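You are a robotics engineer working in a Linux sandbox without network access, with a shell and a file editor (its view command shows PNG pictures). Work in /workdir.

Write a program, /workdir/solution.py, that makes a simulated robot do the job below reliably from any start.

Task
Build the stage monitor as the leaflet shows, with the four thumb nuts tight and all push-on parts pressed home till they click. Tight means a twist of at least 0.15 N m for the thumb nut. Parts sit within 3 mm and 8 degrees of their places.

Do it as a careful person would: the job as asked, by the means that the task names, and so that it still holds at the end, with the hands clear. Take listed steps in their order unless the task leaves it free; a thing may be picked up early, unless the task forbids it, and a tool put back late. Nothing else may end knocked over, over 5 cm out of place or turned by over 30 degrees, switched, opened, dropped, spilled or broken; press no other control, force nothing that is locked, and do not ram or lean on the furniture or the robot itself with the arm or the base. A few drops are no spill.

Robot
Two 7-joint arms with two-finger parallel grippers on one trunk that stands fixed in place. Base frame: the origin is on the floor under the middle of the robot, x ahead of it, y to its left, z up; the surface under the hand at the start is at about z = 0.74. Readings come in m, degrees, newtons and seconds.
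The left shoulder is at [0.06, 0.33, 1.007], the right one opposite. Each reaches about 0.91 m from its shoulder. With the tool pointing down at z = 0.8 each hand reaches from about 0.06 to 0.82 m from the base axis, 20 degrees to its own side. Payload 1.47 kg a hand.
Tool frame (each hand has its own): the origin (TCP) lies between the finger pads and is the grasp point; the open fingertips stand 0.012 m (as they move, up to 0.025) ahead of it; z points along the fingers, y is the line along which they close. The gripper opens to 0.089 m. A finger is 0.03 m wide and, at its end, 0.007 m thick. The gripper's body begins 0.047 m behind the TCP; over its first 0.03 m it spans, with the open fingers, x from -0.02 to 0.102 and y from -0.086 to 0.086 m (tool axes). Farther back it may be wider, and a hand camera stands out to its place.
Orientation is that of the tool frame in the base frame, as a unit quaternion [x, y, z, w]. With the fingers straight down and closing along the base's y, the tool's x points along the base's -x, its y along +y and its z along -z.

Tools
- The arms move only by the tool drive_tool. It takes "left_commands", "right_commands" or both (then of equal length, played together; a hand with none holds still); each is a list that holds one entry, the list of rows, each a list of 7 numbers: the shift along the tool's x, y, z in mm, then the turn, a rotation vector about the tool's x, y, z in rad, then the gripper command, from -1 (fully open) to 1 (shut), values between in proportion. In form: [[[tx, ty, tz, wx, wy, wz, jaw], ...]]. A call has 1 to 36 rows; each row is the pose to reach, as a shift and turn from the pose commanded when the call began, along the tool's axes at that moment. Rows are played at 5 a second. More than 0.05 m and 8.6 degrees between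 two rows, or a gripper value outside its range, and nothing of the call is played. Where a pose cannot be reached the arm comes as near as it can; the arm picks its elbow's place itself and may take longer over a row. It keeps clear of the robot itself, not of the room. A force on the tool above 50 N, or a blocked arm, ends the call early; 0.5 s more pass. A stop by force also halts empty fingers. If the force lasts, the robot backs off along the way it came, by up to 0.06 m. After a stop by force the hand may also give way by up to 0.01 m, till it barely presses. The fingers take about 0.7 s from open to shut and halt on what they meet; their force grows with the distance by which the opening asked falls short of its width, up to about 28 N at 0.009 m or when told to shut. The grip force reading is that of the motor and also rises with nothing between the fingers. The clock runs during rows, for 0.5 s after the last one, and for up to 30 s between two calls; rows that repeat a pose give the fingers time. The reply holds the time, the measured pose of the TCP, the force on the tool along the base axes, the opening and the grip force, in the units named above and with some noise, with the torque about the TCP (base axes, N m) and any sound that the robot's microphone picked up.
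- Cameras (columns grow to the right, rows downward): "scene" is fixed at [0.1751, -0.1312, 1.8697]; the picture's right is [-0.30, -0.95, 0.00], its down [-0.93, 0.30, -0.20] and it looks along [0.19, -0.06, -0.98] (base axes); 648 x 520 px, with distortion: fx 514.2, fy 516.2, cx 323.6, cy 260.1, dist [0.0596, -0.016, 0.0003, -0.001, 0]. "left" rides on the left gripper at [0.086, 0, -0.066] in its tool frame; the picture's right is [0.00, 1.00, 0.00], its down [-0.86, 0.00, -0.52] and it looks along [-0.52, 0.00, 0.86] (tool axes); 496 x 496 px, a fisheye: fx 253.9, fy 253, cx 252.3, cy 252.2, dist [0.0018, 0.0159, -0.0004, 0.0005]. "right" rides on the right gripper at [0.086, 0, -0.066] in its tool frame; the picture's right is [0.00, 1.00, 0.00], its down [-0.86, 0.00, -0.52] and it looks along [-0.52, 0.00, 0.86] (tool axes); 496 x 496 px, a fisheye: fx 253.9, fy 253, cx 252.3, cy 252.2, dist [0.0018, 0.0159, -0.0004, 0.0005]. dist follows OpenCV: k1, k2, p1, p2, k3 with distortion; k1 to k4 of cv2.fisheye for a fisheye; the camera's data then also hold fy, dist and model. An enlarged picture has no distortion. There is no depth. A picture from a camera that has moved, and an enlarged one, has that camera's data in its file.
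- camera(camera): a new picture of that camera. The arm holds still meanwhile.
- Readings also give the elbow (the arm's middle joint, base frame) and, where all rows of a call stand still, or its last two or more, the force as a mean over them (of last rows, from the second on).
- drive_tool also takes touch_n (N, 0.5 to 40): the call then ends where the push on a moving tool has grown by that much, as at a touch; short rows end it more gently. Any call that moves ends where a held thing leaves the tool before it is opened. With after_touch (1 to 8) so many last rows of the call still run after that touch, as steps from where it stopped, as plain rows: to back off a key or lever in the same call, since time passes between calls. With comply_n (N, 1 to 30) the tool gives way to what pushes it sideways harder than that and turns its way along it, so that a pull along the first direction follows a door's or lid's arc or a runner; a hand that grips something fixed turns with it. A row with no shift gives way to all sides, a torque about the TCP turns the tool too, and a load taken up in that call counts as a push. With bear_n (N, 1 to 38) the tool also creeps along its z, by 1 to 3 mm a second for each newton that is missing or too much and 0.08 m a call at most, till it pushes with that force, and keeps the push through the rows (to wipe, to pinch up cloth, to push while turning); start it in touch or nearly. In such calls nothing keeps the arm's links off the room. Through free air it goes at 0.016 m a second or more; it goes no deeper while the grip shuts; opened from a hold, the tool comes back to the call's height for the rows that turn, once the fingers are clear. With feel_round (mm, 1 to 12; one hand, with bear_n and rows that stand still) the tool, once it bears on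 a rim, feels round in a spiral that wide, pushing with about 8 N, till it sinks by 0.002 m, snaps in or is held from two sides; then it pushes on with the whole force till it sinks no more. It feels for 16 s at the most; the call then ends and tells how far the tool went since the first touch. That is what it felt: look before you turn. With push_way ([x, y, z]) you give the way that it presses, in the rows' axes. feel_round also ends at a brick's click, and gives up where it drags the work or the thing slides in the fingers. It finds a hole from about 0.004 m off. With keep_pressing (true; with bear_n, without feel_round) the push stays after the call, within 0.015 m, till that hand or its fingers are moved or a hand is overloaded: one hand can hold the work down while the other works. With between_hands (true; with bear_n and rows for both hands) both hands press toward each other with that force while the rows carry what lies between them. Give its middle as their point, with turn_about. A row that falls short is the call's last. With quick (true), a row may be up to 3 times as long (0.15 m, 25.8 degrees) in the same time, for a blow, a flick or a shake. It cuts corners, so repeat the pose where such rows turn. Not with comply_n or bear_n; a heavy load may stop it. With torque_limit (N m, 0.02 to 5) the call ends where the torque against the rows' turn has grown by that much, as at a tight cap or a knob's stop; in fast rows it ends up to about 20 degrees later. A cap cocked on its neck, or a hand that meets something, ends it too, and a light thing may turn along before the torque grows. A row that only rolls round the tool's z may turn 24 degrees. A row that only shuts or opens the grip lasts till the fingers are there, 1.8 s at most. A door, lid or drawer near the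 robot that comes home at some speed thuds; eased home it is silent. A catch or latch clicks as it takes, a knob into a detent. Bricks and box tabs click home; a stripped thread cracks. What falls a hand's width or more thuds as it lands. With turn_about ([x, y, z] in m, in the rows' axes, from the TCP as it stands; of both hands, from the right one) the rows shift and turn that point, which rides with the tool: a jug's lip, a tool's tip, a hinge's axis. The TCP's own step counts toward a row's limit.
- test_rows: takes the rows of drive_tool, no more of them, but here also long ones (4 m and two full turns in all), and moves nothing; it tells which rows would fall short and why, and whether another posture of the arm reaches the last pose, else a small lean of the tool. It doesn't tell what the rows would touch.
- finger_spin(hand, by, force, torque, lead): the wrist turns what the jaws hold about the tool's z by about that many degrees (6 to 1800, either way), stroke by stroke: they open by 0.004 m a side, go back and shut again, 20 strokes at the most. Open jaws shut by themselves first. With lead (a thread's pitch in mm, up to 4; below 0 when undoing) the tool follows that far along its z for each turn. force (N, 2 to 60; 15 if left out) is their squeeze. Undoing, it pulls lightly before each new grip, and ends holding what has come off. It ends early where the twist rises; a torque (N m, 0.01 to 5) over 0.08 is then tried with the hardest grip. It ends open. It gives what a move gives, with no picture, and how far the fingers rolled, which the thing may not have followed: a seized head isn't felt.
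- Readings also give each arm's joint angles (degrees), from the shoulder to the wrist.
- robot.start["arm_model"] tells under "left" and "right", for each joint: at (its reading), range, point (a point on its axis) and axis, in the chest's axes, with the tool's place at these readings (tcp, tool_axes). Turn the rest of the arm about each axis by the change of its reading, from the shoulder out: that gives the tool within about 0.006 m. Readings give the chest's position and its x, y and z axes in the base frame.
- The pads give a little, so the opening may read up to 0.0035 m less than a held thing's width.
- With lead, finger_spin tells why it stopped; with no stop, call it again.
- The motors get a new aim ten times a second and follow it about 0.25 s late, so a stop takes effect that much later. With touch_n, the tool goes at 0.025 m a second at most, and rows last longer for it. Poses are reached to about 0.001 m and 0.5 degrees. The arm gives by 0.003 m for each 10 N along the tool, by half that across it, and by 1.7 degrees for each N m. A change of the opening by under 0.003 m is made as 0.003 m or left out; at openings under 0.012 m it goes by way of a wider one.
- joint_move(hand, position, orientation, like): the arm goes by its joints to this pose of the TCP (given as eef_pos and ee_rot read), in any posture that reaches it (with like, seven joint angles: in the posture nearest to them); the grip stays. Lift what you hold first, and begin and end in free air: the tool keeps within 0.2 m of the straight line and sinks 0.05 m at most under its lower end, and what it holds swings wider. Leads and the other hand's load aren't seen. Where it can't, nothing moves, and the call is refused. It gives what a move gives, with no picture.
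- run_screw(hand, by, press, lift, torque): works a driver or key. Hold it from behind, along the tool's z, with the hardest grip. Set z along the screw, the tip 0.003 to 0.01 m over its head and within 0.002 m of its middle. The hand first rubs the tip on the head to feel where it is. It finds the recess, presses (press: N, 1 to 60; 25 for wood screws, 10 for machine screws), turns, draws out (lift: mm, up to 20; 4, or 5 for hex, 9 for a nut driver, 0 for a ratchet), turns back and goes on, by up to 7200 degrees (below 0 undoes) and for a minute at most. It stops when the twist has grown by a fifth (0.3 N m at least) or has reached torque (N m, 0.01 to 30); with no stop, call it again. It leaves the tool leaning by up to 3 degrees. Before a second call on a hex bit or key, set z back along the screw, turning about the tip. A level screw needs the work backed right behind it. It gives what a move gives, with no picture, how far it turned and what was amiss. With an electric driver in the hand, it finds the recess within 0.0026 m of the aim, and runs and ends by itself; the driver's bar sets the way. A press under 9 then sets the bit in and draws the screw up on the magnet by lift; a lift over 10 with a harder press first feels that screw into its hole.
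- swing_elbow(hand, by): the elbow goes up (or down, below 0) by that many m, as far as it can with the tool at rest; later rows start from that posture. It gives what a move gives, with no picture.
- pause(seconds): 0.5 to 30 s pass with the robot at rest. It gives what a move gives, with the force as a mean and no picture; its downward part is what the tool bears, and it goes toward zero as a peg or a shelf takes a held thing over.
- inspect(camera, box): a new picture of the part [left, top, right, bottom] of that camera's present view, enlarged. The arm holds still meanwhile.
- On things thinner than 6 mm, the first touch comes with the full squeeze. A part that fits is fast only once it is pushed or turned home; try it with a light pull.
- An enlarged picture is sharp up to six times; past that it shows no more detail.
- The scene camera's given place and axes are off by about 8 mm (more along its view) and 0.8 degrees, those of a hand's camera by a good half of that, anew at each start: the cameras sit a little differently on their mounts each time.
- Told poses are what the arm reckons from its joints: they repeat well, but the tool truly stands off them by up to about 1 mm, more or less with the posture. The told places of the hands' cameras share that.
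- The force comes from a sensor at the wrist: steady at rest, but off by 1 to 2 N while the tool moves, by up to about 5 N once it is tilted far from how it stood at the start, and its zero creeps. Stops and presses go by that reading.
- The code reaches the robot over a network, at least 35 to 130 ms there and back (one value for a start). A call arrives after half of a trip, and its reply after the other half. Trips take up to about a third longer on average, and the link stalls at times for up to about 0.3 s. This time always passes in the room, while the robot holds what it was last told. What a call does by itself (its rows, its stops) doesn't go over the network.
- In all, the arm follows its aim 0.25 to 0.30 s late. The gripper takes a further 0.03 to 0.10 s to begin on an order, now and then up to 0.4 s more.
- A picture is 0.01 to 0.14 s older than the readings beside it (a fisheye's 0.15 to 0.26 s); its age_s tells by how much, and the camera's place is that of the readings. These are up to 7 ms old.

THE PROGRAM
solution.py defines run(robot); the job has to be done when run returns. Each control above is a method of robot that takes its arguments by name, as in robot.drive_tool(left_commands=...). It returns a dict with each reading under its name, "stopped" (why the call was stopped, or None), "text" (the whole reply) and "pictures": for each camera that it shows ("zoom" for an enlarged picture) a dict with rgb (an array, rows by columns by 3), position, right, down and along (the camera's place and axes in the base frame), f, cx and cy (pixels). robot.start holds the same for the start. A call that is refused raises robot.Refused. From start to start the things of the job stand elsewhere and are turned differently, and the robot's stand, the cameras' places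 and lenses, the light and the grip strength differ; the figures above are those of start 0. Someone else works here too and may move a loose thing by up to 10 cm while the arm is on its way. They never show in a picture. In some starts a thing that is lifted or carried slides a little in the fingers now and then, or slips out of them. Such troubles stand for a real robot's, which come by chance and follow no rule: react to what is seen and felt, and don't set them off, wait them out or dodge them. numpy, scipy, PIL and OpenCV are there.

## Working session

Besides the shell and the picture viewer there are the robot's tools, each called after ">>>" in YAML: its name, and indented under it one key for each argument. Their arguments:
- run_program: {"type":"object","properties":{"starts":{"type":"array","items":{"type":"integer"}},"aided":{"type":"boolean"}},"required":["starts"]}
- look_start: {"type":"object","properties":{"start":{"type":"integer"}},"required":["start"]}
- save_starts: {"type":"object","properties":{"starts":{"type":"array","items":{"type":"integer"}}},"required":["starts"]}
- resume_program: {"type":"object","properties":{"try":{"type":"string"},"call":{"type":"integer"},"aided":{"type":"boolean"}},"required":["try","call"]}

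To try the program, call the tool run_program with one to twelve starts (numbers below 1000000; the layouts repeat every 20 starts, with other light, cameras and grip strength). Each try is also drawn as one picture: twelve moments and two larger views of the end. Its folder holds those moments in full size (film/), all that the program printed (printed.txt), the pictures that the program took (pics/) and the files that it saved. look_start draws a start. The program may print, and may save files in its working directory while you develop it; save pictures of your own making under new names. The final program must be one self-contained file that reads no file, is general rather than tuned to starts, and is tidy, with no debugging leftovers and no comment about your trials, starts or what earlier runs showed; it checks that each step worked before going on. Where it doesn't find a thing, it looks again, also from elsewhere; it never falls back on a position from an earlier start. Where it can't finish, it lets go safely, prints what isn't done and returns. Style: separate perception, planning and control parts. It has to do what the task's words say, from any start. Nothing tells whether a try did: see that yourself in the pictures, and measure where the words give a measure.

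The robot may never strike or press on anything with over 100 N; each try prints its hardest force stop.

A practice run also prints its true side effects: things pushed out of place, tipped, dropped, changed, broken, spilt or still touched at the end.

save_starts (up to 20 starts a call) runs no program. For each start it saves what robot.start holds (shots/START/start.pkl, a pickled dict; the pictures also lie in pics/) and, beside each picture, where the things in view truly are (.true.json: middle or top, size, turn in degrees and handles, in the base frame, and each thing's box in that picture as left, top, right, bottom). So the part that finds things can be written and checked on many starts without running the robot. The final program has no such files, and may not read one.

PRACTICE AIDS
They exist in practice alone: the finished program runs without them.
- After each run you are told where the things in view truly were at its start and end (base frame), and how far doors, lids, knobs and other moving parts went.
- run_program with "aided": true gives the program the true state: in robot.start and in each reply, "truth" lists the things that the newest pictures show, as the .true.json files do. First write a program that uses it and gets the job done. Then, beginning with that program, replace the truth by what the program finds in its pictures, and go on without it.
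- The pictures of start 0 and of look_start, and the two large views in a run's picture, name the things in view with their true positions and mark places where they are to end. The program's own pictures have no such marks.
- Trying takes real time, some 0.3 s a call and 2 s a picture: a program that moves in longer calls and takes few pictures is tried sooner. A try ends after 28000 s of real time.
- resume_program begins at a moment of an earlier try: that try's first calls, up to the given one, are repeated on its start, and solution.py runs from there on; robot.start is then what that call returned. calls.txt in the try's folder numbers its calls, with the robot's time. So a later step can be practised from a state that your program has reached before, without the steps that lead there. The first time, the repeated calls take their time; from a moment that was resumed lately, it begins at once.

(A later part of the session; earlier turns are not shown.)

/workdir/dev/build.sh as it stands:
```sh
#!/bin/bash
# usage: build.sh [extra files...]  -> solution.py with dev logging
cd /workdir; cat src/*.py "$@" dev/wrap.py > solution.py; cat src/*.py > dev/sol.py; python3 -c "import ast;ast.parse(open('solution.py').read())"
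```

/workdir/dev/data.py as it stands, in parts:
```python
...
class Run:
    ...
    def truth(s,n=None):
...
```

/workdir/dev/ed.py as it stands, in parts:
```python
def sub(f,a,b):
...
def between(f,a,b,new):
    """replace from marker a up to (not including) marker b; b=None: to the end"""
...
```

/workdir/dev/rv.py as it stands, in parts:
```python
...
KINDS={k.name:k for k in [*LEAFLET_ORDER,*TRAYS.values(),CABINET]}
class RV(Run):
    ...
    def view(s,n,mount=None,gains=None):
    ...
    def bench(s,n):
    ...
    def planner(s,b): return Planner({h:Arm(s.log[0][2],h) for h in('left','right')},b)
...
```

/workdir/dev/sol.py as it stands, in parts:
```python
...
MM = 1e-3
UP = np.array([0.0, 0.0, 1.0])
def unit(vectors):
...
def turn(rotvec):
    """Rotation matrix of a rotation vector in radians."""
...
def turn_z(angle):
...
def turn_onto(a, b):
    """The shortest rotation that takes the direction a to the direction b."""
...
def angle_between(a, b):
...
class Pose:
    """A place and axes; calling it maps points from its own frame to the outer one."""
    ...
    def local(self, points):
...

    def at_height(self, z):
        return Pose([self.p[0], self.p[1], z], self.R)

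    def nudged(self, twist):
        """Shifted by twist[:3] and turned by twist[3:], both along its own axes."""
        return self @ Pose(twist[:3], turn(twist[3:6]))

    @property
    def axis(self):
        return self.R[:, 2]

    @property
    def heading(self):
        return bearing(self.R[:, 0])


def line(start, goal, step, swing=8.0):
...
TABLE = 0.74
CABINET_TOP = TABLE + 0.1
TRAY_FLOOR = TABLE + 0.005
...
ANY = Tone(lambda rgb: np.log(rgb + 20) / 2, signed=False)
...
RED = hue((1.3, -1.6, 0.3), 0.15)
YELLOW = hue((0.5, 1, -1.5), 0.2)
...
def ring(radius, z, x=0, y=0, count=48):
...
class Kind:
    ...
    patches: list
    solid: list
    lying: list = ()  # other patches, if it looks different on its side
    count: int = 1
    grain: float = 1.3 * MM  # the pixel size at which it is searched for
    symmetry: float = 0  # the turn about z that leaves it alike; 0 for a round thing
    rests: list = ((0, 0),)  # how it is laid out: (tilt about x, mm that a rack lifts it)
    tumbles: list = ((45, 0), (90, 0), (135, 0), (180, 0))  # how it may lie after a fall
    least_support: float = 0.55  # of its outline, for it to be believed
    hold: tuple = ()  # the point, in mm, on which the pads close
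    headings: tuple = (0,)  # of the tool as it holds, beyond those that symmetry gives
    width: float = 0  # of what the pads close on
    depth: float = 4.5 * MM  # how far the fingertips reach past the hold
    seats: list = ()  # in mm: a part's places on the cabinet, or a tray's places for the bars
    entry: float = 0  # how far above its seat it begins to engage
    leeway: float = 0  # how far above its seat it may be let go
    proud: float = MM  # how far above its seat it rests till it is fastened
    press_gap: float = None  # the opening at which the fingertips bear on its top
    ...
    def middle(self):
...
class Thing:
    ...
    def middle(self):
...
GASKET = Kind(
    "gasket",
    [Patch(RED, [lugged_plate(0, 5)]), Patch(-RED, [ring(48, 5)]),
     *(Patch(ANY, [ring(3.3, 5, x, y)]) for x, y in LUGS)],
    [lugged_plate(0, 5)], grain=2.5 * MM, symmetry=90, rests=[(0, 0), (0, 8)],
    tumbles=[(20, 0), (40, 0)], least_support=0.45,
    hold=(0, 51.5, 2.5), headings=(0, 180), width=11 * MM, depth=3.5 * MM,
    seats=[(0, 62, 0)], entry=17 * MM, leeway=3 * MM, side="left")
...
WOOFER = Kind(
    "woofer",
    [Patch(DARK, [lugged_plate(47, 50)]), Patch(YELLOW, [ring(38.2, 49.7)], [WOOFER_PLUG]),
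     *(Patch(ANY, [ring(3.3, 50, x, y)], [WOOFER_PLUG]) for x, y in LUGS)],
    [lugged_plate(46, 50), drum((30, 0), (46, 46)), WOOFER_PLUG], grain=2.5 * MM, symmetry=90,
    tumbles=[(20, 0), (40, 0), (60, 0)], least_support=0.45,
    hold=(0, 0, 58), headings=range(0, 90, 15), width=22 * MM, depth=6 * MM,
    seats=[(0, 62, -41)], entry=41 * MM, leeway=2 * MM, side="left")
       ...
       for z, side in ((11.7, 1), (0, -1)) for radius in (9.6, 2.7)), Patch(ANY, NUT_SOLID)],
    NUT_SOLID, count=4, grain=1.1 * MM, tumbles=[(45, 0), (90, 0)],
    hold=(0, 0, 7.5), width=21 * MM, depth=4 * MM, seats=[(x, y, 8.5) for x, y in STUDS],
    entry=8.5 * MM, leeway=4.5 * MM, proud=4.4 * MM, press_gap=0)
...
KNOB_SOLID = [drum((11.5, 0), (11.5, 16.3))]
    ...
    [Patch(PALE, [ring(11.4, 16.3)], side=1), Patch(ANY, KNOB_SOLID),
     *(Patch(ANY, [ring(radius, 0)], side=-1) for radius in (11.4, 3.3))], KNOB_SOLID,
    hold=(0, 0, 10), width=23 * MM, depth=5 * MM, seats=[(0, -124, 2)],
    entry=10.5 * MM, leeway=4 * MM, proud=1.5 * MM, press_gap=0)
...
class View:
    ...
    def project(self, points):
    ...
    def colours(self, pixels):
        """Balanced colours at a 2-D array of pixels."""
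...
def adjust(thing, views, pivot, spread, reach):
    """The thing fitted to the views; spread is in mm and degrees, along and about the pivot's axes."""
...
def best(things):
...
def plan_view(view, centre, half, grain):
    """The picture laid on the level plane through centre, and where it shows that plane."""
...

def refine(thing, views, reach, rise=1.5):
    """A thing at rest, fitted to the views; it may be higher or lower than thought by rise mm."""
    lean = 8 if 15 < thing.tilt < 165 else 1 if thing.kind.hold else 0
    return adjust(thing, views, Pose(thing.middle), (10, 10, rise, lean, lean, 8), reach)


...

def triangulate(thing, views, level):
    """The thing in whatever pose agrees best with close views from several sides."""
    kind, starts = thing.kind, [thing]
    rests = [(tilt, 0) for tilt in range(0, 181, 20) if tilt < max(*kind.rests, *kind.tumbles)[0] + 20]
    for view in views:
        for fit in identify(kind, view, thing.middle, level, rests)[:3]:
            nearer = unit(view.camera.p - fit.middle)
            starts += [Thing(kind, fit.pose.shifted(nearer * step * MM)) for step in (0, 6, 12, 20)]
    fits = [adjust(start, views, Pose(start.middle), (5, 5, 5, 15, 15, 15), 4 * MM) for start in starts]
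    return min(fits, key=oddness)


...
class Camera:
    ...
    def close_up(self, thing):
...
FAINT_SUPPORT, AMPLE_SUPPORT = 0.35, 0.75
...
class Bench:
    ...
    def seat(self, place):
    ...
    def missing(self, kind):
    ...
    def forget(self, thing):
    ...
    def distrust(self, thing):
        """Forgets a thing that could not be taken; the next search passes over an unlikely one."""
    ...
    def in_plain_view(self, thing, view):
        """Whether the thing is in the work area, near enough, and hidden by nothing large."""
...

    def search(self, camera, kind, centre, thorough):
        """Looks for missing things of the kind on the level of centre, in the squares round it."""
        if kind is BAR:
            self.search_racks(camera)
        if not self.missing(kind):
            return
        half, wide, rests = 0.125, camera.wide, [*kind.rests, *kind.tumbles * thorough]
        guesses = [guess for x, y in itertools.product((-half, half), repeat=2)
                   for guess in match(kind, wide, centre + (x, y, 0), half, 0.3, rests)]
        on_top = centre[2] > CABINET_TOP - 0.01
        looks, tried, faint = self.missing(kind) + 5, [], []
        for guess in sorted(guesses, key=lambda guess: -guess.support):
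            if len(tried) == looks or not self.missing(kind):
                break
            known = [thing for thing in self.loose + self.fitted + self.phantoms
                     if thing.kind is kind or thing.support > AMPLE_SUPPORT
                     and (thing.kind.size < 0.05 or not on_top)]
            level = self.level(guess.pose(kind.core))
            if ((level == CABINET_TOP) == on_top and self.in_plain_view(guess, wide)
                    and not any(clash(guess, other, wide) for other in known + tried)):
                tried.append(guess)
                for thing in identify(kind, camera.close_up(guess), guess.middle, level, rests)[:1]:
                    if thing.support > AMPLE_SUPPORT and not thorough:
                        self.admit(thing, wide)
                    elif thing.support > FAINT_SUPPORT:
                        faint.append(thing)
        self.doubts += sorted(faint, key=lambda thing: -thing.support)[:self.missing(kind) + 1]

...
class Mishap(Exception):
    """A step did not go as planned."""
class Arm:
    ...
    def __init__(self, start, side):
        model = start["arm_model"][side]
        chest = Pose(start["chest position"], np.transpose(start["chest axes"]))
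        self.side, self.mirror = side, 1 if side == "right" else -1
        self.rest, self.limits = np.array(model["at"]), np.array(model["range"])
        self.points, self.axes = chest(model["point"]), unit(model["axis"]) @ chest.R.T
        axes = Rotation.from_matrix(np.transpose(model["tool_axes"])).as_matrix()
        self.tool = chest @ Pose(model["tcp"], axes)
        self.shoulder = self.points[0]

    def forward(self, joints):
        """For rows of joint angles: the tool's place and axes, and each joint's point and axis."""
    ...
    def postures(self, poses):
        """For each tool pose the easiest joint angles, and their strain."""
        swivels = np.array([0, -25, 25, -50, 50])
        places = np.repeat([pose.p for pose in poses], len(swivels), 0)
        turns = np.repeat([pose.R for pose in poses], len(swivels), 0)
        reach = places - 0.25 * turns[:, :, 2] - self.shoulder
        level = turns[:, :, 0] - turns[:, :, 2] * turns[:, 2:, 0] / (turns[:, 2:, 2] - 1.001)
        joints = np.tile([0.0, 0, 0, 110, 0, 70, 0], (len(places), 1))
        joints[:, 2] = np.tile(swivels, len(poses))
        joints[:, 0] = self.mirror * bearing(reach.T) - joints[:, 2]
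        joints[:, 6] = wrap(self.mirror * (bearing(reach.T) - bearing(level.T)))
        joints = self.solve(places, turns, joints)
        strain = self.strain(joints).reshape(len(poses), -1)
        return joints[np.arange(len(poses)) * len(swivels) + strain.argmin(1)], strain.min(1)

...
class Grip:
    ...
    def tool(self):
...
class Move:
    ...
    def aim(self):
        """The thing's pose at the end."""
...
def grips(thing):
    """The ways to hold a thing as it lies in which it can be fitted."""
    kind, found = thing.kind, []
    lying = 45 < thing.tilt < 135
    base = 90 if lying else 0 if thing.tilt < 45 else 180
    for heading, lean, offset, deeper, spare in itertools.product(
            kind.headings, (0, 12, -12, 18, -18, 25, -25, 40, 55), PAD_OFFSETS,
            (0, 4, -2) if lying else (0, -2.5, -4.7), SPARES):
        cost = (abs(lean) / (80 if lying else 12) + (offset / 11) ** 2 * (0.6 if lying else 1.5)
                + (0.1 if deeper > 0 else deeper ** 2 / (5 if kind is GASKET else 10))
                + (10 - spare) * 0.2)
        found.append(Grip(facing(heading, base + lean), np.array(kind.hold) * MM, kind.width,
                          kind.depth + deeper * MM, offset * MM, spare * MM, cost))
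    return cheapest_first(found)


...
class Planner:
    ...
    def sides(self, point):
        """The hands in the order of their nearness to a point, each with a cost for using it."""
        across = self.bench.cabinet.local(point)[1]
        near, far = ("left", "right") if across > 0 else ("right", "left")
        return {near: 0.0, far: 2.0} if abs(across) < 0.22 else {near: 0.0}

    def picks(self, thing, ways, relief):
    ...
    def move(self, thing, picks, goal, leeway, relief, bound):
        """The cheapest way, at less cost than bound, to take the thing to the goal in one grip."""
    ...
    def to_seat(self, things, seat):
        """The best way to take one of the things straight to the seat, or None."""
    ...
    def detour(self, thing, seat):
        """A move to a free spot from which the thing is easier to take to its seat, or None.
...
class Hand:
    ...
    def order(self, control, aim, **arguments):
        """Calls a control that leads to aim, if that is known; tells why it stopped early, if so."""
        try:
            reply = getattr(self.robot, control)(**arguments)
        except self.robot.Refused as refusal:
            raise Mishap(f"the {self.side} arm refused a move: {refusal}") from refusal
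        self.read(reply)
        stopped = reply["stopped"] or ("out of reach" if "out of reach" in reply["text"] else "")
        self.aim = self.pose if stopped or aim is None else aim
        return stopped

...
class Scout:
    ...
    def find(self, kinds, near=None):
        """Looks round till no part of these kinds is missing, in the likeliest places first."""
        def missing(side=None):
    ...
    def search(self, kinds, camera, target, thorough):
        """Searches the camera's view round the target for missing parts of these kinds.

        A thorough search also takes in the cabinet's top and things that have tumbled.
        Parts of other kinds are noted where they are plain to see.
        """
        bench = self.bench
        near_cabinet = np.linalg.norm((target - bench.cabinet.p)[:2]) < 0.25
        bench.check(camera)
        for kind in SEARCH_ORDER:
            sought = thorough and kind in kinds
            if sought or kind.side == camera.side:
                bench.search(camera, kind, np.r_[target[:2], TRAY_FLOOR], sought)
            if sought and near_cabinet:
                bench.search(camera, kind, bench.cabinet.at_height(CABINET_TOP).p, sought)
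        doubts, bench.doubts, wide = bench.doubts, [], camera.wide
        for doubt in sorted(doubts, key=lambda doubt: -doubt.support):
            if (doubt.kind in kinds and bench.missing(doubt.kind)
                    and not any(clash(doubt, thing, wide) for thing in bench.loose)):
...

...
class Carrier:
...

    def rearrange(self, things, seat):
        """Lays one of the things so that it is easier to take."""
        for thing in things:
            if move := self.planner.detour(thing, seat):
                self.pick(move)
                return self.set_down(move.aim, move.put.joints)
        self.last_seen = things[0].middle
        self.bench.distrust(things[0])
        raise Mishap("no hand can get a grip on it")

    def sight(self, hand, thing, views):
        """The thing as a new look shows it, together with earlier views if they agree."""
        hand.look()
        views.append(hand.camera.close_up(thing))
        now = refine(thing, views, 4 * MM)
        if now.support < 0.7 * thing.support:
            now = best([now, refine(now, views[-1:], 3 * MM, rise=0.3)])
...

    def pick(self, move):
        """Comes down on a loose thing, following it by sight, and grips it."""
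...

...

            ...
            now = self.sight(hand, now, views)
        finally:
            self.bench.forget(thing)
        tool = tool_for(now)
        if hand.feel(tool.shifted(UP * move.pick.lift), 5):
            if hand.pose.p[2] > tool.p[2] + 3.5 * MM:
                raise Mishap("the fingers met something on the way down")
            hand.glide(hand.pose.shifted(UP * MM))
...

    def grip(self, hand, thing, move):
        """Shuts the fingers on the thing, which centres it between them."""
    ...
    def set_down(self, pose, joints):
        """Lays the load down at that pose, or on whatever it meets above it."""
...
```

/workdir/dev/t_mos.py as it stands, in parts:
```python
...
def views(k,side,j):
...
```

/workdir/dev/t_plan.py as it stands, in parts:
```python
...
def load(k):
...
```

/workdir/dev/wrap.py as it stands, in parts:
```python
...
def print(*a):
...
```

View /tmp/a.png

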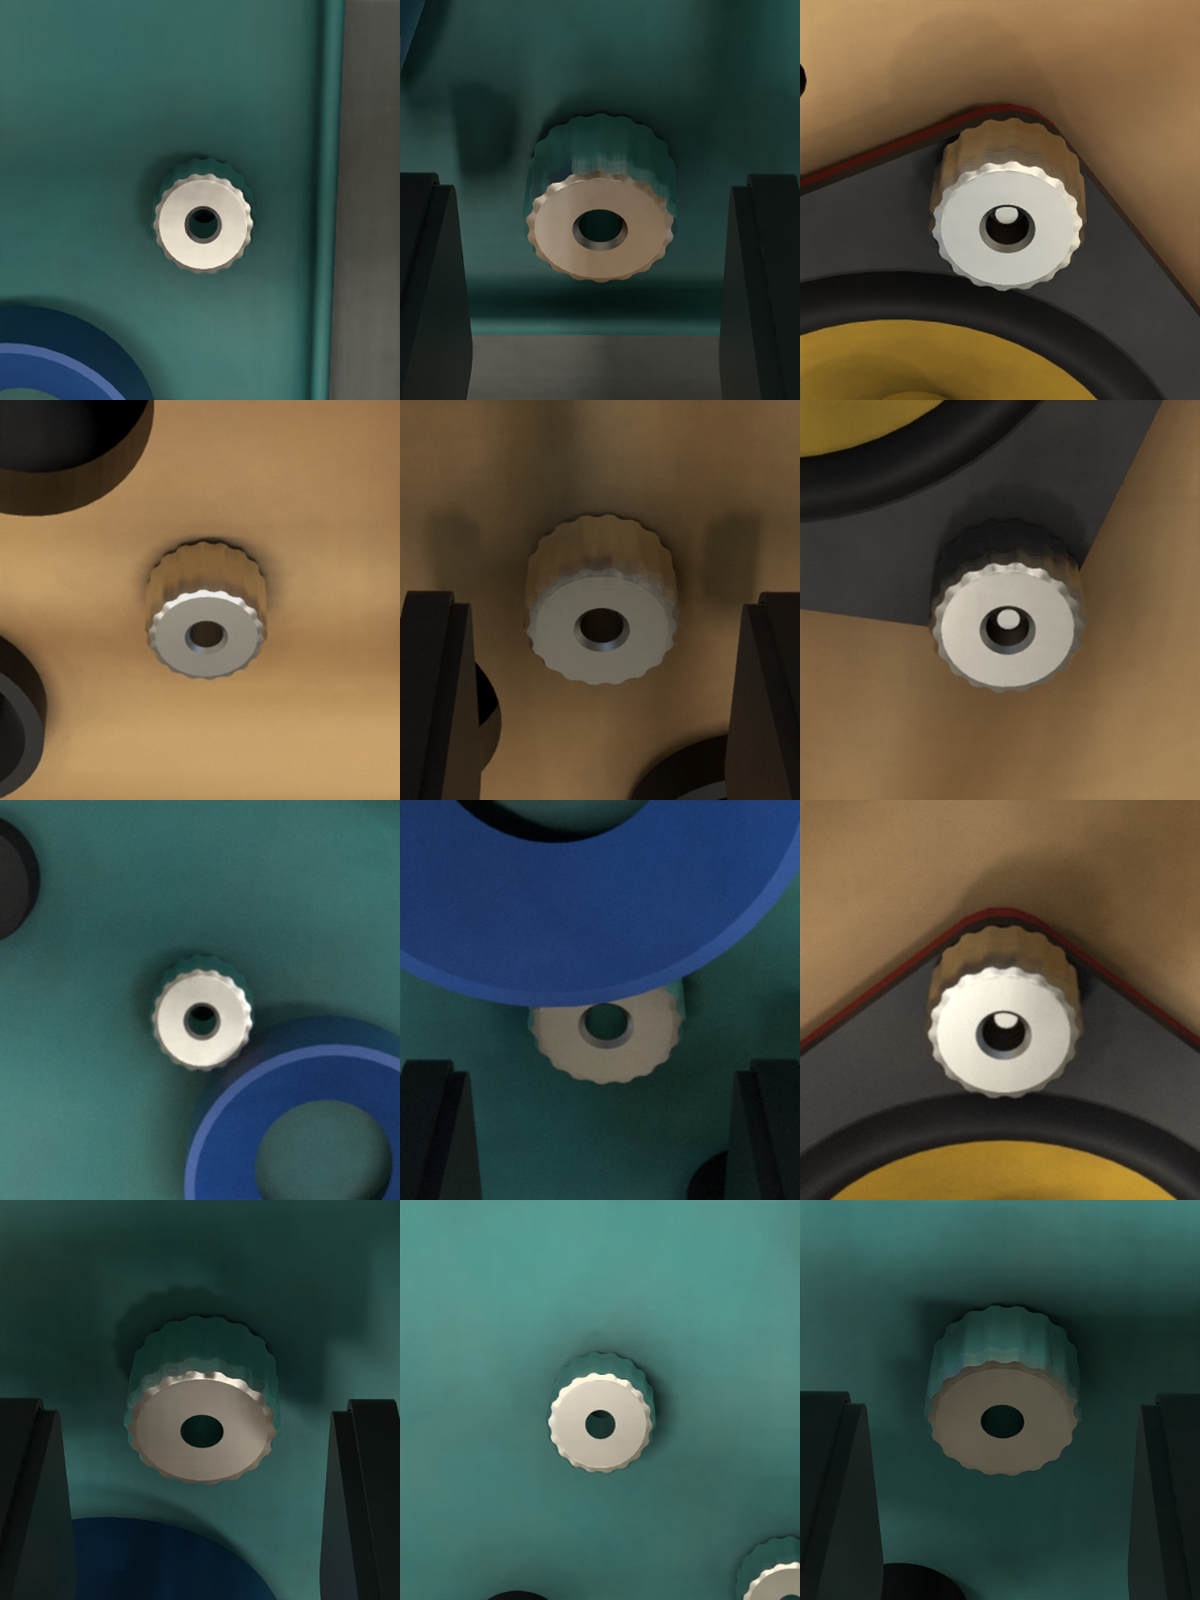

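```bash
cd /workdir && cat > /tmp/v3.py <<'E'
from rv import *
import glob,os
def bore(view,face,outer):
    radii=np.arange(outer,0.5,-0.1)
    rgb=view.colours(view.project(face(np.array([ring(r,0) for r in radii]))))
    change=np.linalg.norm(ANY.measure(rgb)-ANY.measure(np.median(rgb[:8],axis=0)),axis=-1)>0.1
    return np.median(np.where(change.any(0),radii[change.argmax(0)],0))
out=[]
for d in sorted(glob.glob('/workdir/runs/020_start*'))+sorted(glob.glob('/workdir/runs/019_start*')):
    r=RV(d);row=[]
    for m,k in r.adj:
        if k['kind'] in('thumb nut','level knob') and k['who']=='sight' and len(k['views'])==2:
            K=KINDS[k['kind']];t=Thing(K,Pose(*k['b']));v=r.view(k['views'][-1])
            t=adjust(t,[v],Pose(t.middle),(1,1,1,2,2,2),2*MM)
            top=t.pose.local(v.camera.p)[2]>0
            face=t.pose@Pose((0,0,2*K.middle[2]*top))
            tr=[x for x in (r.truth(m) or r.truth(m-1) or []) if K.name in x['name'] and np.linalg.norm(np.array(x['centre'])-t.middle)<.01]
            ang=angle_between(v.camera.p-face.p,face.axis)
            row.append('%s%d:t%.0f/%s a%.0f r%.1f'%(K.name[6],m,t.tilt,int(tr[0]['tilt']) if tr else '?',ang,bore(v,face,5.5)))
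    print(os.path.basename(d),' | '.join(row),flush=True)
E
dev/py /tmp/v3.py
```

```text
020_start76 
020_start77 n270:t0/0 a40 r2.9 | n319:t0/0 a40 r2.9 | n367:t0/0 a40 r2.9 | n1374:t0/? a40 r0.0 | n1415:t0/0 a40 r2.9
020_start79 
020_start80 n323:t0/0 a39 r2.9 | n372:t0/0 a38 r2.9 | n565:t0/0 a39 r3.0 | n612:t0/? a39 r0.0 | n691:t9/0 a37 r2.5 | n738:t102/90 a75 r1.7
020_start81 
020_start83 n364:t0/0 a41 r2.8 | n567:t0/0 a41 r2.9 | n616:t1/0 a41 r2.9 | n664:t1/0 a41 r2.9 | n711:t0/0 a44 r2.9 | n763:t0/0 a43 r2.9 | n811:t90/90 a41 r2.9 | n862:t1/180 a42 r3.7
020_start85 n328:t0/0 a40 r2.9 | n383:t0/0 a40 r2.9 | n431:t0/0 a39 r2.9 | n479:t1/0 a42 r2.9 | n526:t1/0 a43 r2.8 | n575:t0/0 a39 r2.8 | k1103:t0/? a40 r0.0 | k1150:t3/? a48 r3.4 | k1248:t2/? a48 r3.4
020_start86 n407:t0/0 a41 r2.9 | n473:t0/0 a40 r2.9 | n522:t0/0 a41 r2.9 | n576:t85/? a51 r0.0 | n626:t22/? a35 r0.0 | n701:t0/0 a41 r2.8 | n748:t77/? a26 r3.2 | n788:t0/0 a40 r2.9 | n836:t92/? a28 r0.0
020_start87 n599:t0/0 a40 r2.9 | n646:t12/0 a38 r2.2 | n735:t0/0 a40 r2.9 | n790:t0/0 a39 r2.9 | n838:t0/0 a41 r2.9 | n892:t0/0 a38 r2.9 | n940:t0/0 a37 r2.9 | n989:t1/180 a40 r3.6
020_start88 
020_start90 
020_start91 n709:t0/0 a39 r2.9 | n758:t0/0 a39 r2.9 | n806:t0/0 a39 r2.9 | n852:t1/180 a35 r3.7 | n953:t0/0 a54 r2.9 | n1004:t1/0 a42 r2.9
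019_start60 n249:t0/0 a38 r2.9 | n298:t0/0 a38 r2.9 | n346:t0/0 a39 r2.9 | n395:t0/0 a39 r2.9 | k678:t0/? a39 r0.0
019_start62 n283:t0/0 a40 r2.8 | n331:t0/0 a39 r2.9 | n380:t0/0 a40 r2.9 | n429:t0/0 a39 r2.9 | k852:t0/? a39 r0.0
019_start63 n261:t0/0 a39 r2.9 | n309:t0/0 a39 r2.9 | n357:t0/0 a38 r2.9 | n405:t0/0 a39 r2.9 | k628:t0/? a39 r0.0
019_start64 n242:t0/0 a39 r2.9 | n290:t0/? a39 r0.0 | n338:t1/0 a39 r2.9 | n387:t0/0 a42 r2.9 | n435:t0/0 a36 r3.3 | k672:t0/? a39 r0.0
019_start68 n224:t0/0 a40 r2.9 | n273:t0/0 a42 r2.9 | n321:t0/0 a38 r3.2 | n369:t0/0 a43 r2.9 | k616:t0/? a40 r0.0
019_start69 n229:t0/0 a41 r2.9 | n277:t0/0 a41 r2.9 | n325:t0/0 a42 r2.8 | n374:t0/0 a41 r2.9 | k639:t0/? a41 r0.0
019_start71 n252:t0/0 a41 r2.9 | n300:t0/0 a41 r2.9 | n349:t0/0 a41 r2.9 | n398:t0/0 a51 r2.8 | k686:t0/? a41 r0.0
019_start72 n230:t0/0 a38 r2.9 | n278:t0/0 a38 r2.9 | n327:t0/0 a38 r2.9 | n376:t1/0 a49 r2.9 | k631:t0/0 a38 r0.0
019_start73 n222:t0/0 a41 r2.9 | n271:t0/0 a41 r3.0 | n319:t1/0 a42 r3.3 | n368:t0/0 a41 r2.8 | k612:t0/0 a41 r0.0
019_start74 n313:t0/0 a41 r2.9 | n361:t0/0 a41 r2.9 | n409:t0/0 a41 r2.9 | n457:t0/0 a30 r3.0 | k680:t0/? a40 r1.9
019_start75 n265:t0/0 a43 r3.0 | n312:t0/0 a43 r2.9 | n360:t0/0 a42 r2.9 | n409:t0/0 a43 r2.9 | k680:t0/? a43 r0.0
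019_start78 n277:t0/0 a40 r2.9 | n325:t0/0 a39 r2.8 | n374:t0/0 a38 r2.8 | n423:t1/0 a43 r2.8 | k690:t0/? a39 r0.0
```

```bash
cd /workdir && cat > /tmp/v3.py <<'E'
from rv import *
import glob,os,pickle
out=[]
for d in sorted(glob.glob('/workdir/runs/020_start*'))+sorted(glob.glob('/workdir/runs/019_start*'))+sorted(glob.glob('/workdir/runs/018_start*')):
    try: r=RV(d)
    except Exception as e: continue
    for m,k in r.adj:
        if k['kind'] in('thumb nut','level knob') and k['who']=='sight' and len(k['views'])==2:
            K=KINDS[k['kind']];t=Thing(K,Pose(*k['b']));v=r.view(k['views'][-1])
            t=adjust(t,[v],Pose(t.middle),(1,1,1,2,2,2),2*MM)
            top=t.pose.local(v.camera.p)[2]>0
            face=t.pose@Pose((0,0,2*K.middle[2]*top))
            tr=[x for x in (r.truth(m) or r.truth(m-1) or []) if K.name in x['name'] and np.linalg.norm(np.array(x['centre'])-t.middle)<.01]
            radii=np.arange(2,5.51,0.1)
            tone=ANY.measure(v.colours(v.project(face(np.array([ring(q,0) for q in radii])))))
            out.append((os.path.basename(d),m,K.name,t.tilt,int(tr[0]['tilt']) if tr else -1,t.support,tone))
pickle.dump(out,open('/tmp/bore.pkl','wb'))
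E
dev/py /tmp/v3.py; cat > /tmp/v4.py <<'E'
import pickle,numpy as np
out=pickle.load(open('/tmp/bore.pkl','rb'));radii=np.arange(2,5.51,0.1)
rows=[]
for d,m,n,t,tt,s,tone in out:
    I=lambda r:int(round((r-2)*10))
    step=lambda a,b:np.median(np.linalg.norm(tone[I(a)]-tone[I(b)],axis=-1))
    rows.append((step(3.3,4.0)-step(4.0,4.7),d,m,n,t,tt,s,step(3.3,4.0),step(2.5,3.3),step(2.8,4.0)))
rows.sort(reverse=True)
print(len(rows))
for r in rows[:22]: print('%.3f %s %d %s t%.0f true%d s%.2f  %.2f %.2f %.2f'%r)
print([ '%.2f'%r[-1] for r in rows if r[3]=='level knob'])
E
python3 /tmp/v4.py
```

```text
137
0.398 020_start87 989 thumb nut t1 true180 s0.99  0.41 0.44 0.75
0.292 020_start91 852 thumb nut t1 true180 s0.68  0.31 0.22 0.43
0.184 020_start83 862 thumb nut t1 true180 s0.95  0.21 0.79 1.01
0.057 020_start85 1248 level knob t2 true-1 s0.61  0.07 0.32 0.39
0.040 020_start85 1150 level knob t3 true-1 s0.60  0.06 0.38 0.43
0.024 019_start68 321 thumb nut t0 true0 s0.94  0.03 0.28 0.31
0.017 019_start72 327 thumb nut t0 true0 s0.88  0.02 0.55 0.43
0.014 019_start78 374 thumb nut t0 true0 s0.87  0.02 0.18 0.27
0.012 020_start80 691 thumb nut t9 true0 s0.78  0.03 0.04 0.03
0.011 019_start73 222 thumb nut t0 true0 s0.96  0.02 0.41 0.47
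0.010 020_start87 599 thumb nut t0 true0 s0.85  0.02 0.17 0.37
0.009 019_start62 429 thumb nut t0 true0 s0.97  0.03 0.29 0.52
0.009 019_start69 325 thumb nut t0 true0 s0.88  0.02 0.19 0.51
0.009 019_start73 319 thumb nut t1 true0 s0.99  0.04 0.22 0.38
0.008 019_start68 273 thumb nut t0 true0 s0.99  0.01 1.02 0.49
0.008 019_start60 249 thumb nut t0 true0 s1.00  0.02 0.92 0.53
0.007 020_start80 565 thumb nut t0 true0 s0.99  0.02 1.24 1.02
0.007 019_start73 368 thumb nut t0 true0 s1.00  0.02 0.25 0.32
0.007 020_start83 364 thumb nut t0 true0 s0.98  0.02 0.48 0.44
0.007 020_start83 616 thumb nut t1 true0 s0.99  0.02 0.19 0.33
0.007 019_start74 457 thumb nut t0 true0 s0.98  0.03 1.18 0.62
0.006 020_start85 328 thumb nut t0 true0 s0.98  0.02 1.02 0.55
['0.39', '0.43', '0.02', '0.02', '0.01', '0.02', '0.01', '0.02', '0.01', '0.02', '0.01', '0.02', '0.02', '0.02', '0.02', '0.01', '0.04', '0.01', '0.02', '0.01']
```

```bash
cd /workdir && cp -r src /tmp/src_before_021 && cat > /tmp/e1.py <<'E'
from ed import *
B,C2,C3,D1,D2,E_,F,G=['b_things','c2_find','c3_bench','d1_kin','d2_plan','e_hand','f_scout','g_job']
E
cat dev/ed.py; ls dev
```

```text
def sub(f,a,b):
    f='/workdir/src/'+f;s=open(f).read();assert s.count(a)==1,(f,a,s.count(a));open(f,'w').write(s.replace(a,b))
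def between(f,a,b,new):
    """replace from marker a up to (not including) marker b; b=None: to the end"""
    f='/workdir/src/'+f;s=open(f).read();assert s.count(a)==1,(f,a,s.count(a));i=s.index(a);j=len(s) if b is None else s.index(b,i+1)
    open(f,'w').write(s[:i]+new+s[j:])
ba.py
base.py
benches.pkl
build.sh
cal.pkl
data.py
draw.py
drop.py
drops.py
ed.py
exp_collect.py
exp_shape.py
fake.py
mont.py
probe.py
py
rv.py
showlog.sh
sol.py
src_016
t_bar.py
t_board.py
t_cab.py
t_cal.py
t_dims.py
t_dims2.py
t_hm.py
t_match.py
t_mos.py
t_plan.py
t_relay.py
t_seat.py
t_show.py
t_survey.py
t_tmp.py
t_tray.py
t_ver.py
vis.py
wrap.py
```

```bash
cd /workdir && cat > /tmp/e1.py <<'E'
from ed import *
B,C2,C3,D1,D2,E_,F,G=[n+'.py' for n in ['b_things','c2_find','c3_bench','d1_kin','d2_plan','e_hand','f_scout','g_job']]
# things
sub(B,'''    least_support: float = 0.55  # of its outline, for it to be believed
''','''    circle: tuple = ()  # of a plate: the tone, radius and height in mm of the ring in its middle
    mouth: float = 0  # of a part with like ends: the radius in mm of the hole in its underside
    least_support: float = 0.55  # of its outline, for it to be believed
''')
sub(B,'''    tumbles=[(20, 0), (40, 0)], least_support=0.45,
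''','''    tumbles=[], circle=(RED, 48, 5), least_support=0.45,
''')
sub(B,'''    tumbles=[(20, 0), (40, 0), (60, 0)], least_support=0.45,
''','''    tumbles=[], circle=(YELLOW, 38.2, 49.7), least_support=0.45,
''')
sub(B,'''tumbles=[(45, 0), (90, 0)],
    hold=(0, 0, 7.5)''','''tumbles=[(45, 0), (90, 0)], mouth=3.65,
    hold=(0, 0, 7.5)''')
sub(B,'''side=-1) for radius in (11.4, 3.3))], KNOB_SOLID,
''','''side=-1) for radius in (11.4, 3.3))], KNOB_SOLID, mouth=3.3,
''')
sub(B,'''    @property
    def pieces(self):
''','''    @property
    def reversed(self):
        """The same thing, taken to lie the other way up."""
        flip = Pose(self.kind.middle, turn((np.pi, 0, 0))) @ Pose(-self.kind.middle)
        return replace(self, pose=self.pose @ flip)

    @property
    def pieces(self):
''')
# finding
sub(C2,'''def refine(thing, views, reach, rise=1.5):''','''def match_circle(kind, view, centre):
    """For each blob that may be the plate's circle, leaning any way, the poses that would explain it."""
    (tone, radius, height), eye, found = kind.circle, view.camera.p, []
    rgb, shown = plan_view(view, centre, 0.28, kind.grain)
    blobs = np.uint8(shown & (tone.measure(rgb) > tone.least + 0.08))
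    for contour in cv2.findContours(blobs, cv2.RETR_LIST, cv2.CHAIN_APPROX_NONE)[0]:
        if cv2.contourArea(contour) < (radius * MM / kind.grain) ** 2:
            continue
        points = centre + np.c_[contour[:, 0] - len(rgb) // 2, np.zeros(len(contour))] * kind.grain
        sight = Pose(eye, turn_onto(UP, unit(points.mean(0) - eye)))
        rays = sight.local(points)
        middle, (minor, major), angle = cv2.fitEllipse(np.float32(rays[:, :2] / rays[:, 2:]))
        place, slant = np.r_[middle, 1] * 2 * radius * MM / major, np.arccos(min(minor / major, 1))
        if TABLE - 0.03 < sight(place)[2] < CABINET_TOP + 0.1:
            turns = [turn_z(angle) @ turn((0, np.pi + lean, 0)) @ turn_z(spin)
                     for lean in (slant, -slant) for spin in range(0, kind.symmetry, 15)]
            found.append([sight @ Pose(place, R) @ Pose(-UP * height * MM) for R in turns])
    return found


def refine(thing, views, reach, rise=1.5):''')
sub(C2,'''def triangulate(thing, views, level):''','''def is_reversed(thing, view):
    """Whether the end that a close view shows is the other one: only the underside has the mouth."""
    kind, pose = thing.kind, adjust(thing, [view], Pose(thing.middle), (1, 1, 1, 2, 2, 2), 2 * MM).pose
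    slant = angle_between(pose.axis, view.camera.p - thing.middle)
    if not kind.mouth or 60 < slant < 120:
        return False
    height = 2 * kind.middle[2] / MM if slant < 90 else 0
    rings = pose([ring(kind.mouth + margin, height) for margin in (-0.4, 0.4)])
    inner, outer = ANY.measure(view.colours(view.project(rings)))
    return (np.median(np.linalg.norm(inner - outer, axis=-1)) > 0.1) == (slant < 90)


def triangulate(thing, views, level):''')
sub(C3,'''    def search(self, camera, kind, centre, thorough):''','''    def search_leaning(self, camera, kind, centre):
        """A plate that has fallen may rest on other things at any height and slope."""
        for poses in match_circle(kind, camera.wide, centre):
            guesses = [Thing(kind, pose) for pose in poses]
            if self.in_plain_view(guesses[0], camera.wide):
                view = camera.close_up(guesses[0])
                thing = best(adjust(guess, [view], Pose(guess.middle), (8, 8, 15, 10, 10, 10), 10 * MM)
                             for guess in guesses)
                if thing.support > FAINT_SUPPORT:
                    self.doubts.append(thing)

    def search(self, camera, kind, centre, thorough):''')
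sub(F,'''            if sought and near_cabinet:
''','''            if sought and kind.circle and bench.missing(kind):
                bench.search_leaning(camera, kind, target)
            if sought and near_cabinet:
''')
# planning
sub(D2,'''    lying = 45 < thing.tilt < 135
    base = 90 if lying else 0 if thing.tilt < 45 else 180
''','''    lying = 45 < thing.tilt < 135 and not kind.circle
    base = 90 if lying else 0 if thing.tilt < 90 else 180
''')
sub(D2,'''        return {near: 0.0, far: 2.0} if abs(across) < 0.22 else {near: 0.0}
''','''        return {near: 0.0, far: 2.0} if abs(across) < 0.22 and point[0] > 0.34 else {near: 0.0}
''')
sub(D1,'''        self.shoulder = self.points[0]
''','''        self.shoulder = self.points[0]
        self.refusals = []  # places to which the robot found no way
''')
sub(D1,'''        strain = self.strain(joints).reshape(len(poses), -1)
''','''        refused = sum(np.linalg.norm(places - place, axis=1) < 0.2 for place in self.refusals)
        strain = (self.strain(joints) + 2 * refused).reshape(len(poses), -1)
''')
sub(E_,'''        except self.robot.Refused as refusal:
''','''        except self.robot.Refused as refusal:
            if control == "joint_move":
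                self.arm.refusals.append(aim.p)
''')
# job
sub(G,'''        finally:
            self.bench.forget(thing)
''','''        finally:
            self.bench.forget(thing)
        if is_reversed(now, views[-1]):
            self.bench.loose.append(now.reversed)
            raise Mishap("it lies the other way up")
''')
between(G,'''    def rearrange(self''','''    def sight(self''','''    def rearrange(self, things, seat):
        """Lays one of the things so that it is easier to take, or else takes a neighbour away."""
        neighbours = [other for other in self.bench.loose if other not in things
                      and np.linalg.norm(other.middle - things[0].middle)
                      < other.kind.size + things[0].kind.size + 0.01]
        for thing in things + neighbours:
            goal = seat if thing in things else self.bench.seat(thing.kind.seats[0])
            if move := self.planner.detour(thing, goal):
                self.pick(move)
                self.set_down(move.aim, move.put.joints)
                return self.scout.find([thing.kind], self.last_seen)
        self.last_seen = things[0].middle
        self.bench.distrust(things[0])
        raise Mishap("no hand can get a grip on it")

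''')
E
dev/py /tmp/e1.py && dev/build.sh dev/probe.py && cat > /tmp/v5.py <<'E'
from rv import *
import time
cases=[(76,413,WOOFER),(81,453,WOOFER),(90,409,WOOFER),(79,283,GASKET),(88,370,GASKET),(87,228,GASKET),(91,230,GASKET)]
ims=[];res={}
for s,n,K in cases:
    r=RV(f'020_start{s}');b=r.bench(n)
    w=[m for m in sorted(r.vn) if m>=n and r.view(m).fisheye is not None][:7]
    tr=[x for x in r.truth(w[0]) if x['name']==('woofer gasket' if K is GASKET else 'yellow-cone woofer')][0]
    print(s,np.round(tr['centre'],3),tr['tilt']);shown=False
    for m in w:
        v=r.view(m);t0=time.time()
        for poses in match_circle(K,v,np.r_[v.tool.p[:2],TRAY_FLOOR]):
            g=[Thing(K,p) for p in poses]
            t=best(adjust(x,[v],Pose(x.middle),(8,8,15,10,10,10),10*MM) for x in g)
            print('   ',m,b.in_plain_view(g[0],v),np.round(t.middle,3),'t%.0f s%.2f'%(t.tilt,t.support),'%.1fs'%(time.time()-t0))
            if t.support>res.get(s,(0,))[0]: res[s]=(t.support,t.pose.p,t.pose.R,K.name,n)
import pickle;pickle.dump(res,open('/tmp/plates.pkl','wb'))
E
dev/py /tmp/v5.py
```

```text
76 [ 0.46 -0.01  0.81] 23
    413 True [ 0.45 -0.02  0.82] t22 s0.46 0.6s
    433 True [0.43 0.09 0.93] t110 s0.53 0.5s
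    433 True [ 0.46 -0.01  0.81] t27 s0.54 1.0s
    437 True [0.52 0.13 0.92] t55 s0.44 0.5s
    437 True [0.49 0.13 0.91] t48 s0.41 1.0s
    437 False [ 0.45 -0.02  0.79] t23 s0.28 1.5s
    441 True [ 0.46 -0.01  0.82] t23 s0.48 0.5s
    445 True [0.46 0.12 0.92] t70 s0.49 0.5s
    445 True [ 0.46 -0.01  0.82] t25 s0.45 1.0s
    449 True [0.49 0.16 0.92] t127 s0.42 0.5s
    449 False [0.46 0.16 0.91] t133 s0.40 1.0s
    449 False [ 0.47 -0.03  0.81] t63 s0.21 1.5s
    453 True [0.49 0.08 0.91] t48 s0.39 0.5s
    453 True [ 0.46 -0.01  0.82] t24 s0.41 1.0s
81 [ 0.59 -0.01  0.83] 0
    453 True [0.51 0.04 0.94] t94 s0.48 0.6s
    453 True [0.48 0.05 0.93] t104 s0.36 1.0s
    453 True [ 0.59 -0.01  0.84] t1 s0.47 1.6s
    467 True [ 0.59 -0.01  0.83] t1 s0.62 0.6s
    471 True [0.64 0.1  0.92] t54 s0.38 0.5s
    471 True [0.62 0.11 0.92] t48 s0.45 1.0s
    471 False [ 0.59 -0.01  0.83] t0 s0.47 1.5s
    475 True [0.67 0.01 0.93] t53 s0.25 0.6s
    475 True [0.59 0.02 0.92] t112 s0.31 1.1s
    475 True [ 0.59 -0.01  0.83] t1 s0.47 1.6s
    479 True [0.58 0.1  0.92] t70 s0.55 0.6s
    479 True [ 0.59 -0.01  0.83] t1 s0.59 1.1s
    483 False [0.6  0.14 0.93] t133 s0.42 0.6s
    483 True [0.64 0.14 0.92] t54 s0.44 1.0s
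    483 True [0.64 0.04 0.84] t110 s0.34 1.6s
    483 False [ 0.58 -0.08  0.76] t38 s0.21 2.0s
    487 True [0.61 0.07 0.91] t47 s0.48 0.5s
    487 True [ 0.59 -0.01  0.84] t0 s0.48 1.1s
90 [ 0.54 -0.    0.83] 0
    409 True [0.42 0.05 0.94] t102 s0.28 0.5s
    409 True [0.47 0.05 0.94] t90 s0.48 1.0s
    409 True [ 0.54 -0.    0.84] t0 s0.51 1.5s
    423 True [ 0.54 -0.    0.83] t2 s0.70 0.5s
    427 False [0.56 0.16 0.93] t134 s0.38 0.5s
    427 True [0.57 0.15 0.92] t127 s0.45 1.0s
    427 True [0.57 0.02 0.78] t99 s0.30 1.5s
    427 False [ 0.5  -0.14  0.72] t70 s0.18 2.0s
    431 True [0.57 0.09 0.9 ] t46 s0.55 0.5s
    431 True [ 0.54 -0.    0.83] t2 s0.51 1.0s
    435 True [0.47 0.18 0.88] t16 s0.38 0.5s
    435 False [0.49 0.1  0.87] t126 s0.41 1.0s
    439 True [0.53 0.22 0.91] t118 s0.45 0.5s
    439 True [0.51 0.22 0.92] t125 s0.49 1.0s
    439 True [ 0.58 -0.04  0.74] t112 s0.34 1.4s
    439 False [ 0.53 -0.02  0.79] t31 s0.39 1.8s
    443 True [0.56 0.07 0.89] t105 s0.37 0.6s
    443 True [0.54 0.01 0.82] t30 s0.28 1.0s
79 [0.47 0.   0.79] 149
    283 True [0.47 0.01 0.79] t30 s0.69 0.5s
    283 True [ 0.45 -0.01  0.88] t42 s0.25 0.9s
    294 True [0.47 0.01 0.79] t34 s0.61 0.5s
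    294 True [ 0.49 -0.01  0.86] t36 s0.19 0.9s
    305 True [0.47 0.01 0.79] t36 s0.54 0.5s
    305 True [0.46 0.05 0.86] t34 s0.25 1.0s
    313 True [0.47 0.01 0.79] t35 s0.47 0.5s
    313 True [0.49 0.03 0.86] t78 s0.22 1.0s
    320 True [0.43 0.07 0.85] t33 s0.35 0.5s
    324 False [0.68 0.17 0.8 ] t25 s0.40 0.5s
88 [0.41 0.01 0.84] 45
    370 True [0.69 0.19 0.74] t106 s0.38 0.5s
    370 True [0.41 0.01 0.84] t48 s0.58 1.0s
    370 True [ 0.39 -0.01  0.92] t63 s0.24 1.5s
    383 True [0.41 0.01 0.84] t47 s0.63 0.5s
    383 True [ 0.43 -0.01  0.92] t48 s0.24 1.0s
    398 True [0.4  0.04 0.89] t10 s0.25 0.5s
    405 True [0.41 0.01 0.84] t44 s0.49 0.5s
    405 True [0.43 0.04 0.89] t55 s0.19 1.1s
    416 False [0.61 0.23 0.82] t24 s0.34 0.5s
    425 False [0.79 0.17 0.74] t120 s0.36 0.5s
    425 False [0.63 0.21 0.81] t120 s0.30 1.0s
87 [ 0.49 -0.1   0.78] 25
    228 True [ 0.48 -0.1   0.78] t24 s0.76 0.6s
    228 True [ 0.48 -0.1   0.84] t4 s0.16 1.1s
    235 True [ 0.48 -0.1   0.78] t26 s0.65 0.5s
    235 True [ 0.47 -0.09  0.84] t28 s0.14 1.0s
    239 True [ 0.49 -0.09  0.78] t27 s0.54 0.5s
    239 True [ 0.5  -0.07  0.83] t24 s0.21 1.0s
    243 True [ 0.49 -0.1   0.78] t26 s0.69 0.5s
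    243 True [ 0.5  -0.11  0.83] t28 s0.21 1.0s
    249 True [ 0.47 -0.12  0.82] t40 s0.27 0.5s
    254 False [ 0.55 -0.04  0.76] t17 s0.19 0.5s
    254 True [ 0.45 -0.1   0.76] t85 s0.28 1.0s
    264 True [ 0.48 -0.09  0.78] t25 s0.70 0.5s
    264 True [ 0.47 -0.09  0.83] t12 s0.23 1.0s
91 [0.41 0.05 0.8 ] 41
    230 True [0.69 0.19 0.74] t27 s0.33 0.5s
    230 True [0.41 0.05 0.8 ] t43 s0.49 1.0s
    230 True [0.4  0.03 0.89] t61 s0.26 1.5s
    240 True [0.42 0.05 0.8 ] t71 s0.45 0.5s
    240 True [0.44 0.03 0.89] t76 s0.28 1.0s
    248 True [0.41 0.05 0.8 ] t14 s0.49 0.5s
    248 True [0.39 0.08 0.89] t51 s0.20 1.0s
    256 True [0.42 0.05 0.8 ] t46 s0.51 0.5s
    256 True [0.44 0.07 0.86] t47 s0.21 1.0s
    268 False [0.62 0.23 0.81] t20 s0.36 0.5s
    278 False [0.63 0.21 0.8 ] t120 s0.35 0.5s
```

```bash
cd /workdir && cat > /tmp/e2.py <<'E'
from ed import *
B,C2,C3,D1,D2,E_,F,G=[n+'.py' for n in ['b_things','c2_find','c3_bench','d1_kin','d2_plan','e_hand','f_scout','g_job']]
between(C2,'''        rays = sight.local(points)
''','''def refine(''','''        rays = sight.local(points)
        rays /= rays[:, 2:]
        middle, (minor, major), angle = cv2.fitEllipse(np.float32(rays[:, :2]))
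        radii = np.linalg.norm(((rays - np.r_[middle, 1]) @ turn_z(angle))[:, :2] / (minor, major), axis=1)
        place, slant = np.r_[middle, 1] * 2 * radius * MM / major, np.arccos(min(minor / major, 1))
        if radii.std() < 0.03 and TABLE - 0.03 < sight(place)[2] < CABINET_TOP + 0.06:
            turns = [turn_z(angle) @ turn((0, np.pi + lean, 0)) @ turn_z(spin)
                     for lean in (slant, -slant) for spin in range(0, kind.symmetry, 15)]
            found.append([sight @ Pose(place, R) @ Pose(-UP * height * MM) for R in turns])
    return found


''')
E
dev/py /tmp/e2.py && dev/build.sh dev/probe.py && dev/py /tmp/v5.py | cut -c1-70 && cat > /tmp/v6.py <<'E'
from rv import *
import pickle,time
res=pickle.load(open('/tmp/plates.pkl','rb'))
def d(m): return m and 'side %s cost %.1f grip %.1f pick tilt %.0f put tilt %.0f lift %.1f/%.1f'%(m.pick.side,m.cost,m.grip.cost,angle_between(m.pick.tool.axis,-UP),angle_between(m.put.tool.axis,-UP),m.pick.lift*1e3,m.put.lift*1e3)
for s,(su,p,R,name,n) in res.items():
    r=RV(f'020_start{s}');b=r.bench(n);K=KINDS[name];t=Thing(K,Pose(p,R));b.loose.append(t);pl=r.planner(b);pl.daring=.5
    t0=time.time();m=pl.to_seat([t],b.seat(K.seats[0]))
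    print(s,name,'t%.0f'%t.tilt,d(m),'%.1fs'%(time.time()-t0),'' if m else d(pl.detour(t,b.seat(K.seats[0]))))
E
dev/py /tmp/v6.py
```

```text
76 [ 0.46 -0.01  0.81] 23
    413 True [ 0.45 -0.02  0.82] t22 s0.46 0.5s
    433 True [ 0.46 -0.01  0.81] t27 s0.54 0.5s
    441 True [ 0.46 -0.01  0.82] t23 s0.48 0.6s
    445 True [ 0.46 -0.01  0.82] t25 s0.45 0.5s
    453 True [ 0.46 -0.01  0.82] t24 s0.41 0.6s
81 [ 0.59 -0.01  0.83] 0
    453 True [ 0.59 -0.01  0.84] t1 s0.47 0.6s
    467 True [ 0.59 -0.01  0.83] t1 s0.62 0.6s
    475 True [ 0.59 -0.01  0.83] t1 s0.47 0.6s
    479 True [ 0.59 -0.01  0.83] t1 s0.59 0.6s
    487 True [ 0.59 -0.01  0.84] t0 s0.48 0.6s
90 [ 0.54 -0.    0.83] 0
    409 True [ 0.54 -0.    0.84] t0 s0.51 0.6s
    423 True [ 0.54 -0.    0.83] t2 s0.70 0.5s
    431 True [ 0.54 -0.    0.83] t2 s0.51 0.5s
79 [0.47 0.   0.79] 149
    283 True [0.47 0.01 0.79] t30 s0.69 0.5s
    294 True [0.47 0.01 0.79] t34 s0.61 0.5s
    305 True [0.47 0.01 0.79] t36 s0.54 0.5s
    313 True [0.47 0.01 0.79] t35 s0.47 0.5s
88 [0.41 0.01 0.84] 45
    370 True [0.41 0.01 0.84] t48 s0.58 0.5s
    383 True [0.41 0.01 0.84] t47 s0.63 0.5s
    405 True [0.41 0.01 0.84] t44 s0.49 0.5s
87 [ 0.49 -0.1   0.78] 25
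    228 True [ 0.48 -0.1   0.78] t24 s0.76 0.6s
    235 True [ 0.48 -0.1   0.78] t26 s0.65 0.5s
    239 True [ 0.49 -0.09  0.78] t27 s0.54 0.5s
    243 True [ 0.49 -0.1   0.78] t26 s0.69 0.5s
    264 True [ 0.48 -0.09  0.78] t25 s0.70 0.5s
91 [0.41 0.05 0.8 ] 41
    230 True [0.41 0.05 0.8 ] t43 s0.49 0.5s
    240 True [0.42 0.05 0.8 ] t71 s0.45 0.5s
    248 True [0.41 0.05 0.8 ] t14 s0.49 0.5s
    256 True [0.42 0.05 0.8 ] t46 s0.51 0.5s
76 woofer t27 side left cost 0.1 grip 0.0 pick tilt 27 put tilt 0 lift 0.0/0.0 0.2s 
81 woofer t1 side left cost 1.1 grip 0.0 pick tilt 1 put tilt 0 lift 0.0/0.0 0.5s 
90 woofer t2 side left cost 0.2 grip 0.0 pick tilt 2 put tilt 0 lift 0.0/0.0 0.2s 
79 gasket t30 side left cost 0.9 grip 0.0 pick tilt 30 put tilt 0 lift 0.0/1.9 0.2s 
88 gasket t47 side left cost 4.5 grip 2.2 pick tilt 59 put tilt 12 lift 0.1/2.5 2.6s 
87 gasket t24 side right cost 3.2 grip 0.0 pick tilt 24 put tilt 0 lift 0.0/1.9 3.2s 
91 gasket t46 side left cost 1.2 grip 0.2 pick tilt 46 put tilt 0 lift 0.0/1.9 0.3s 
```

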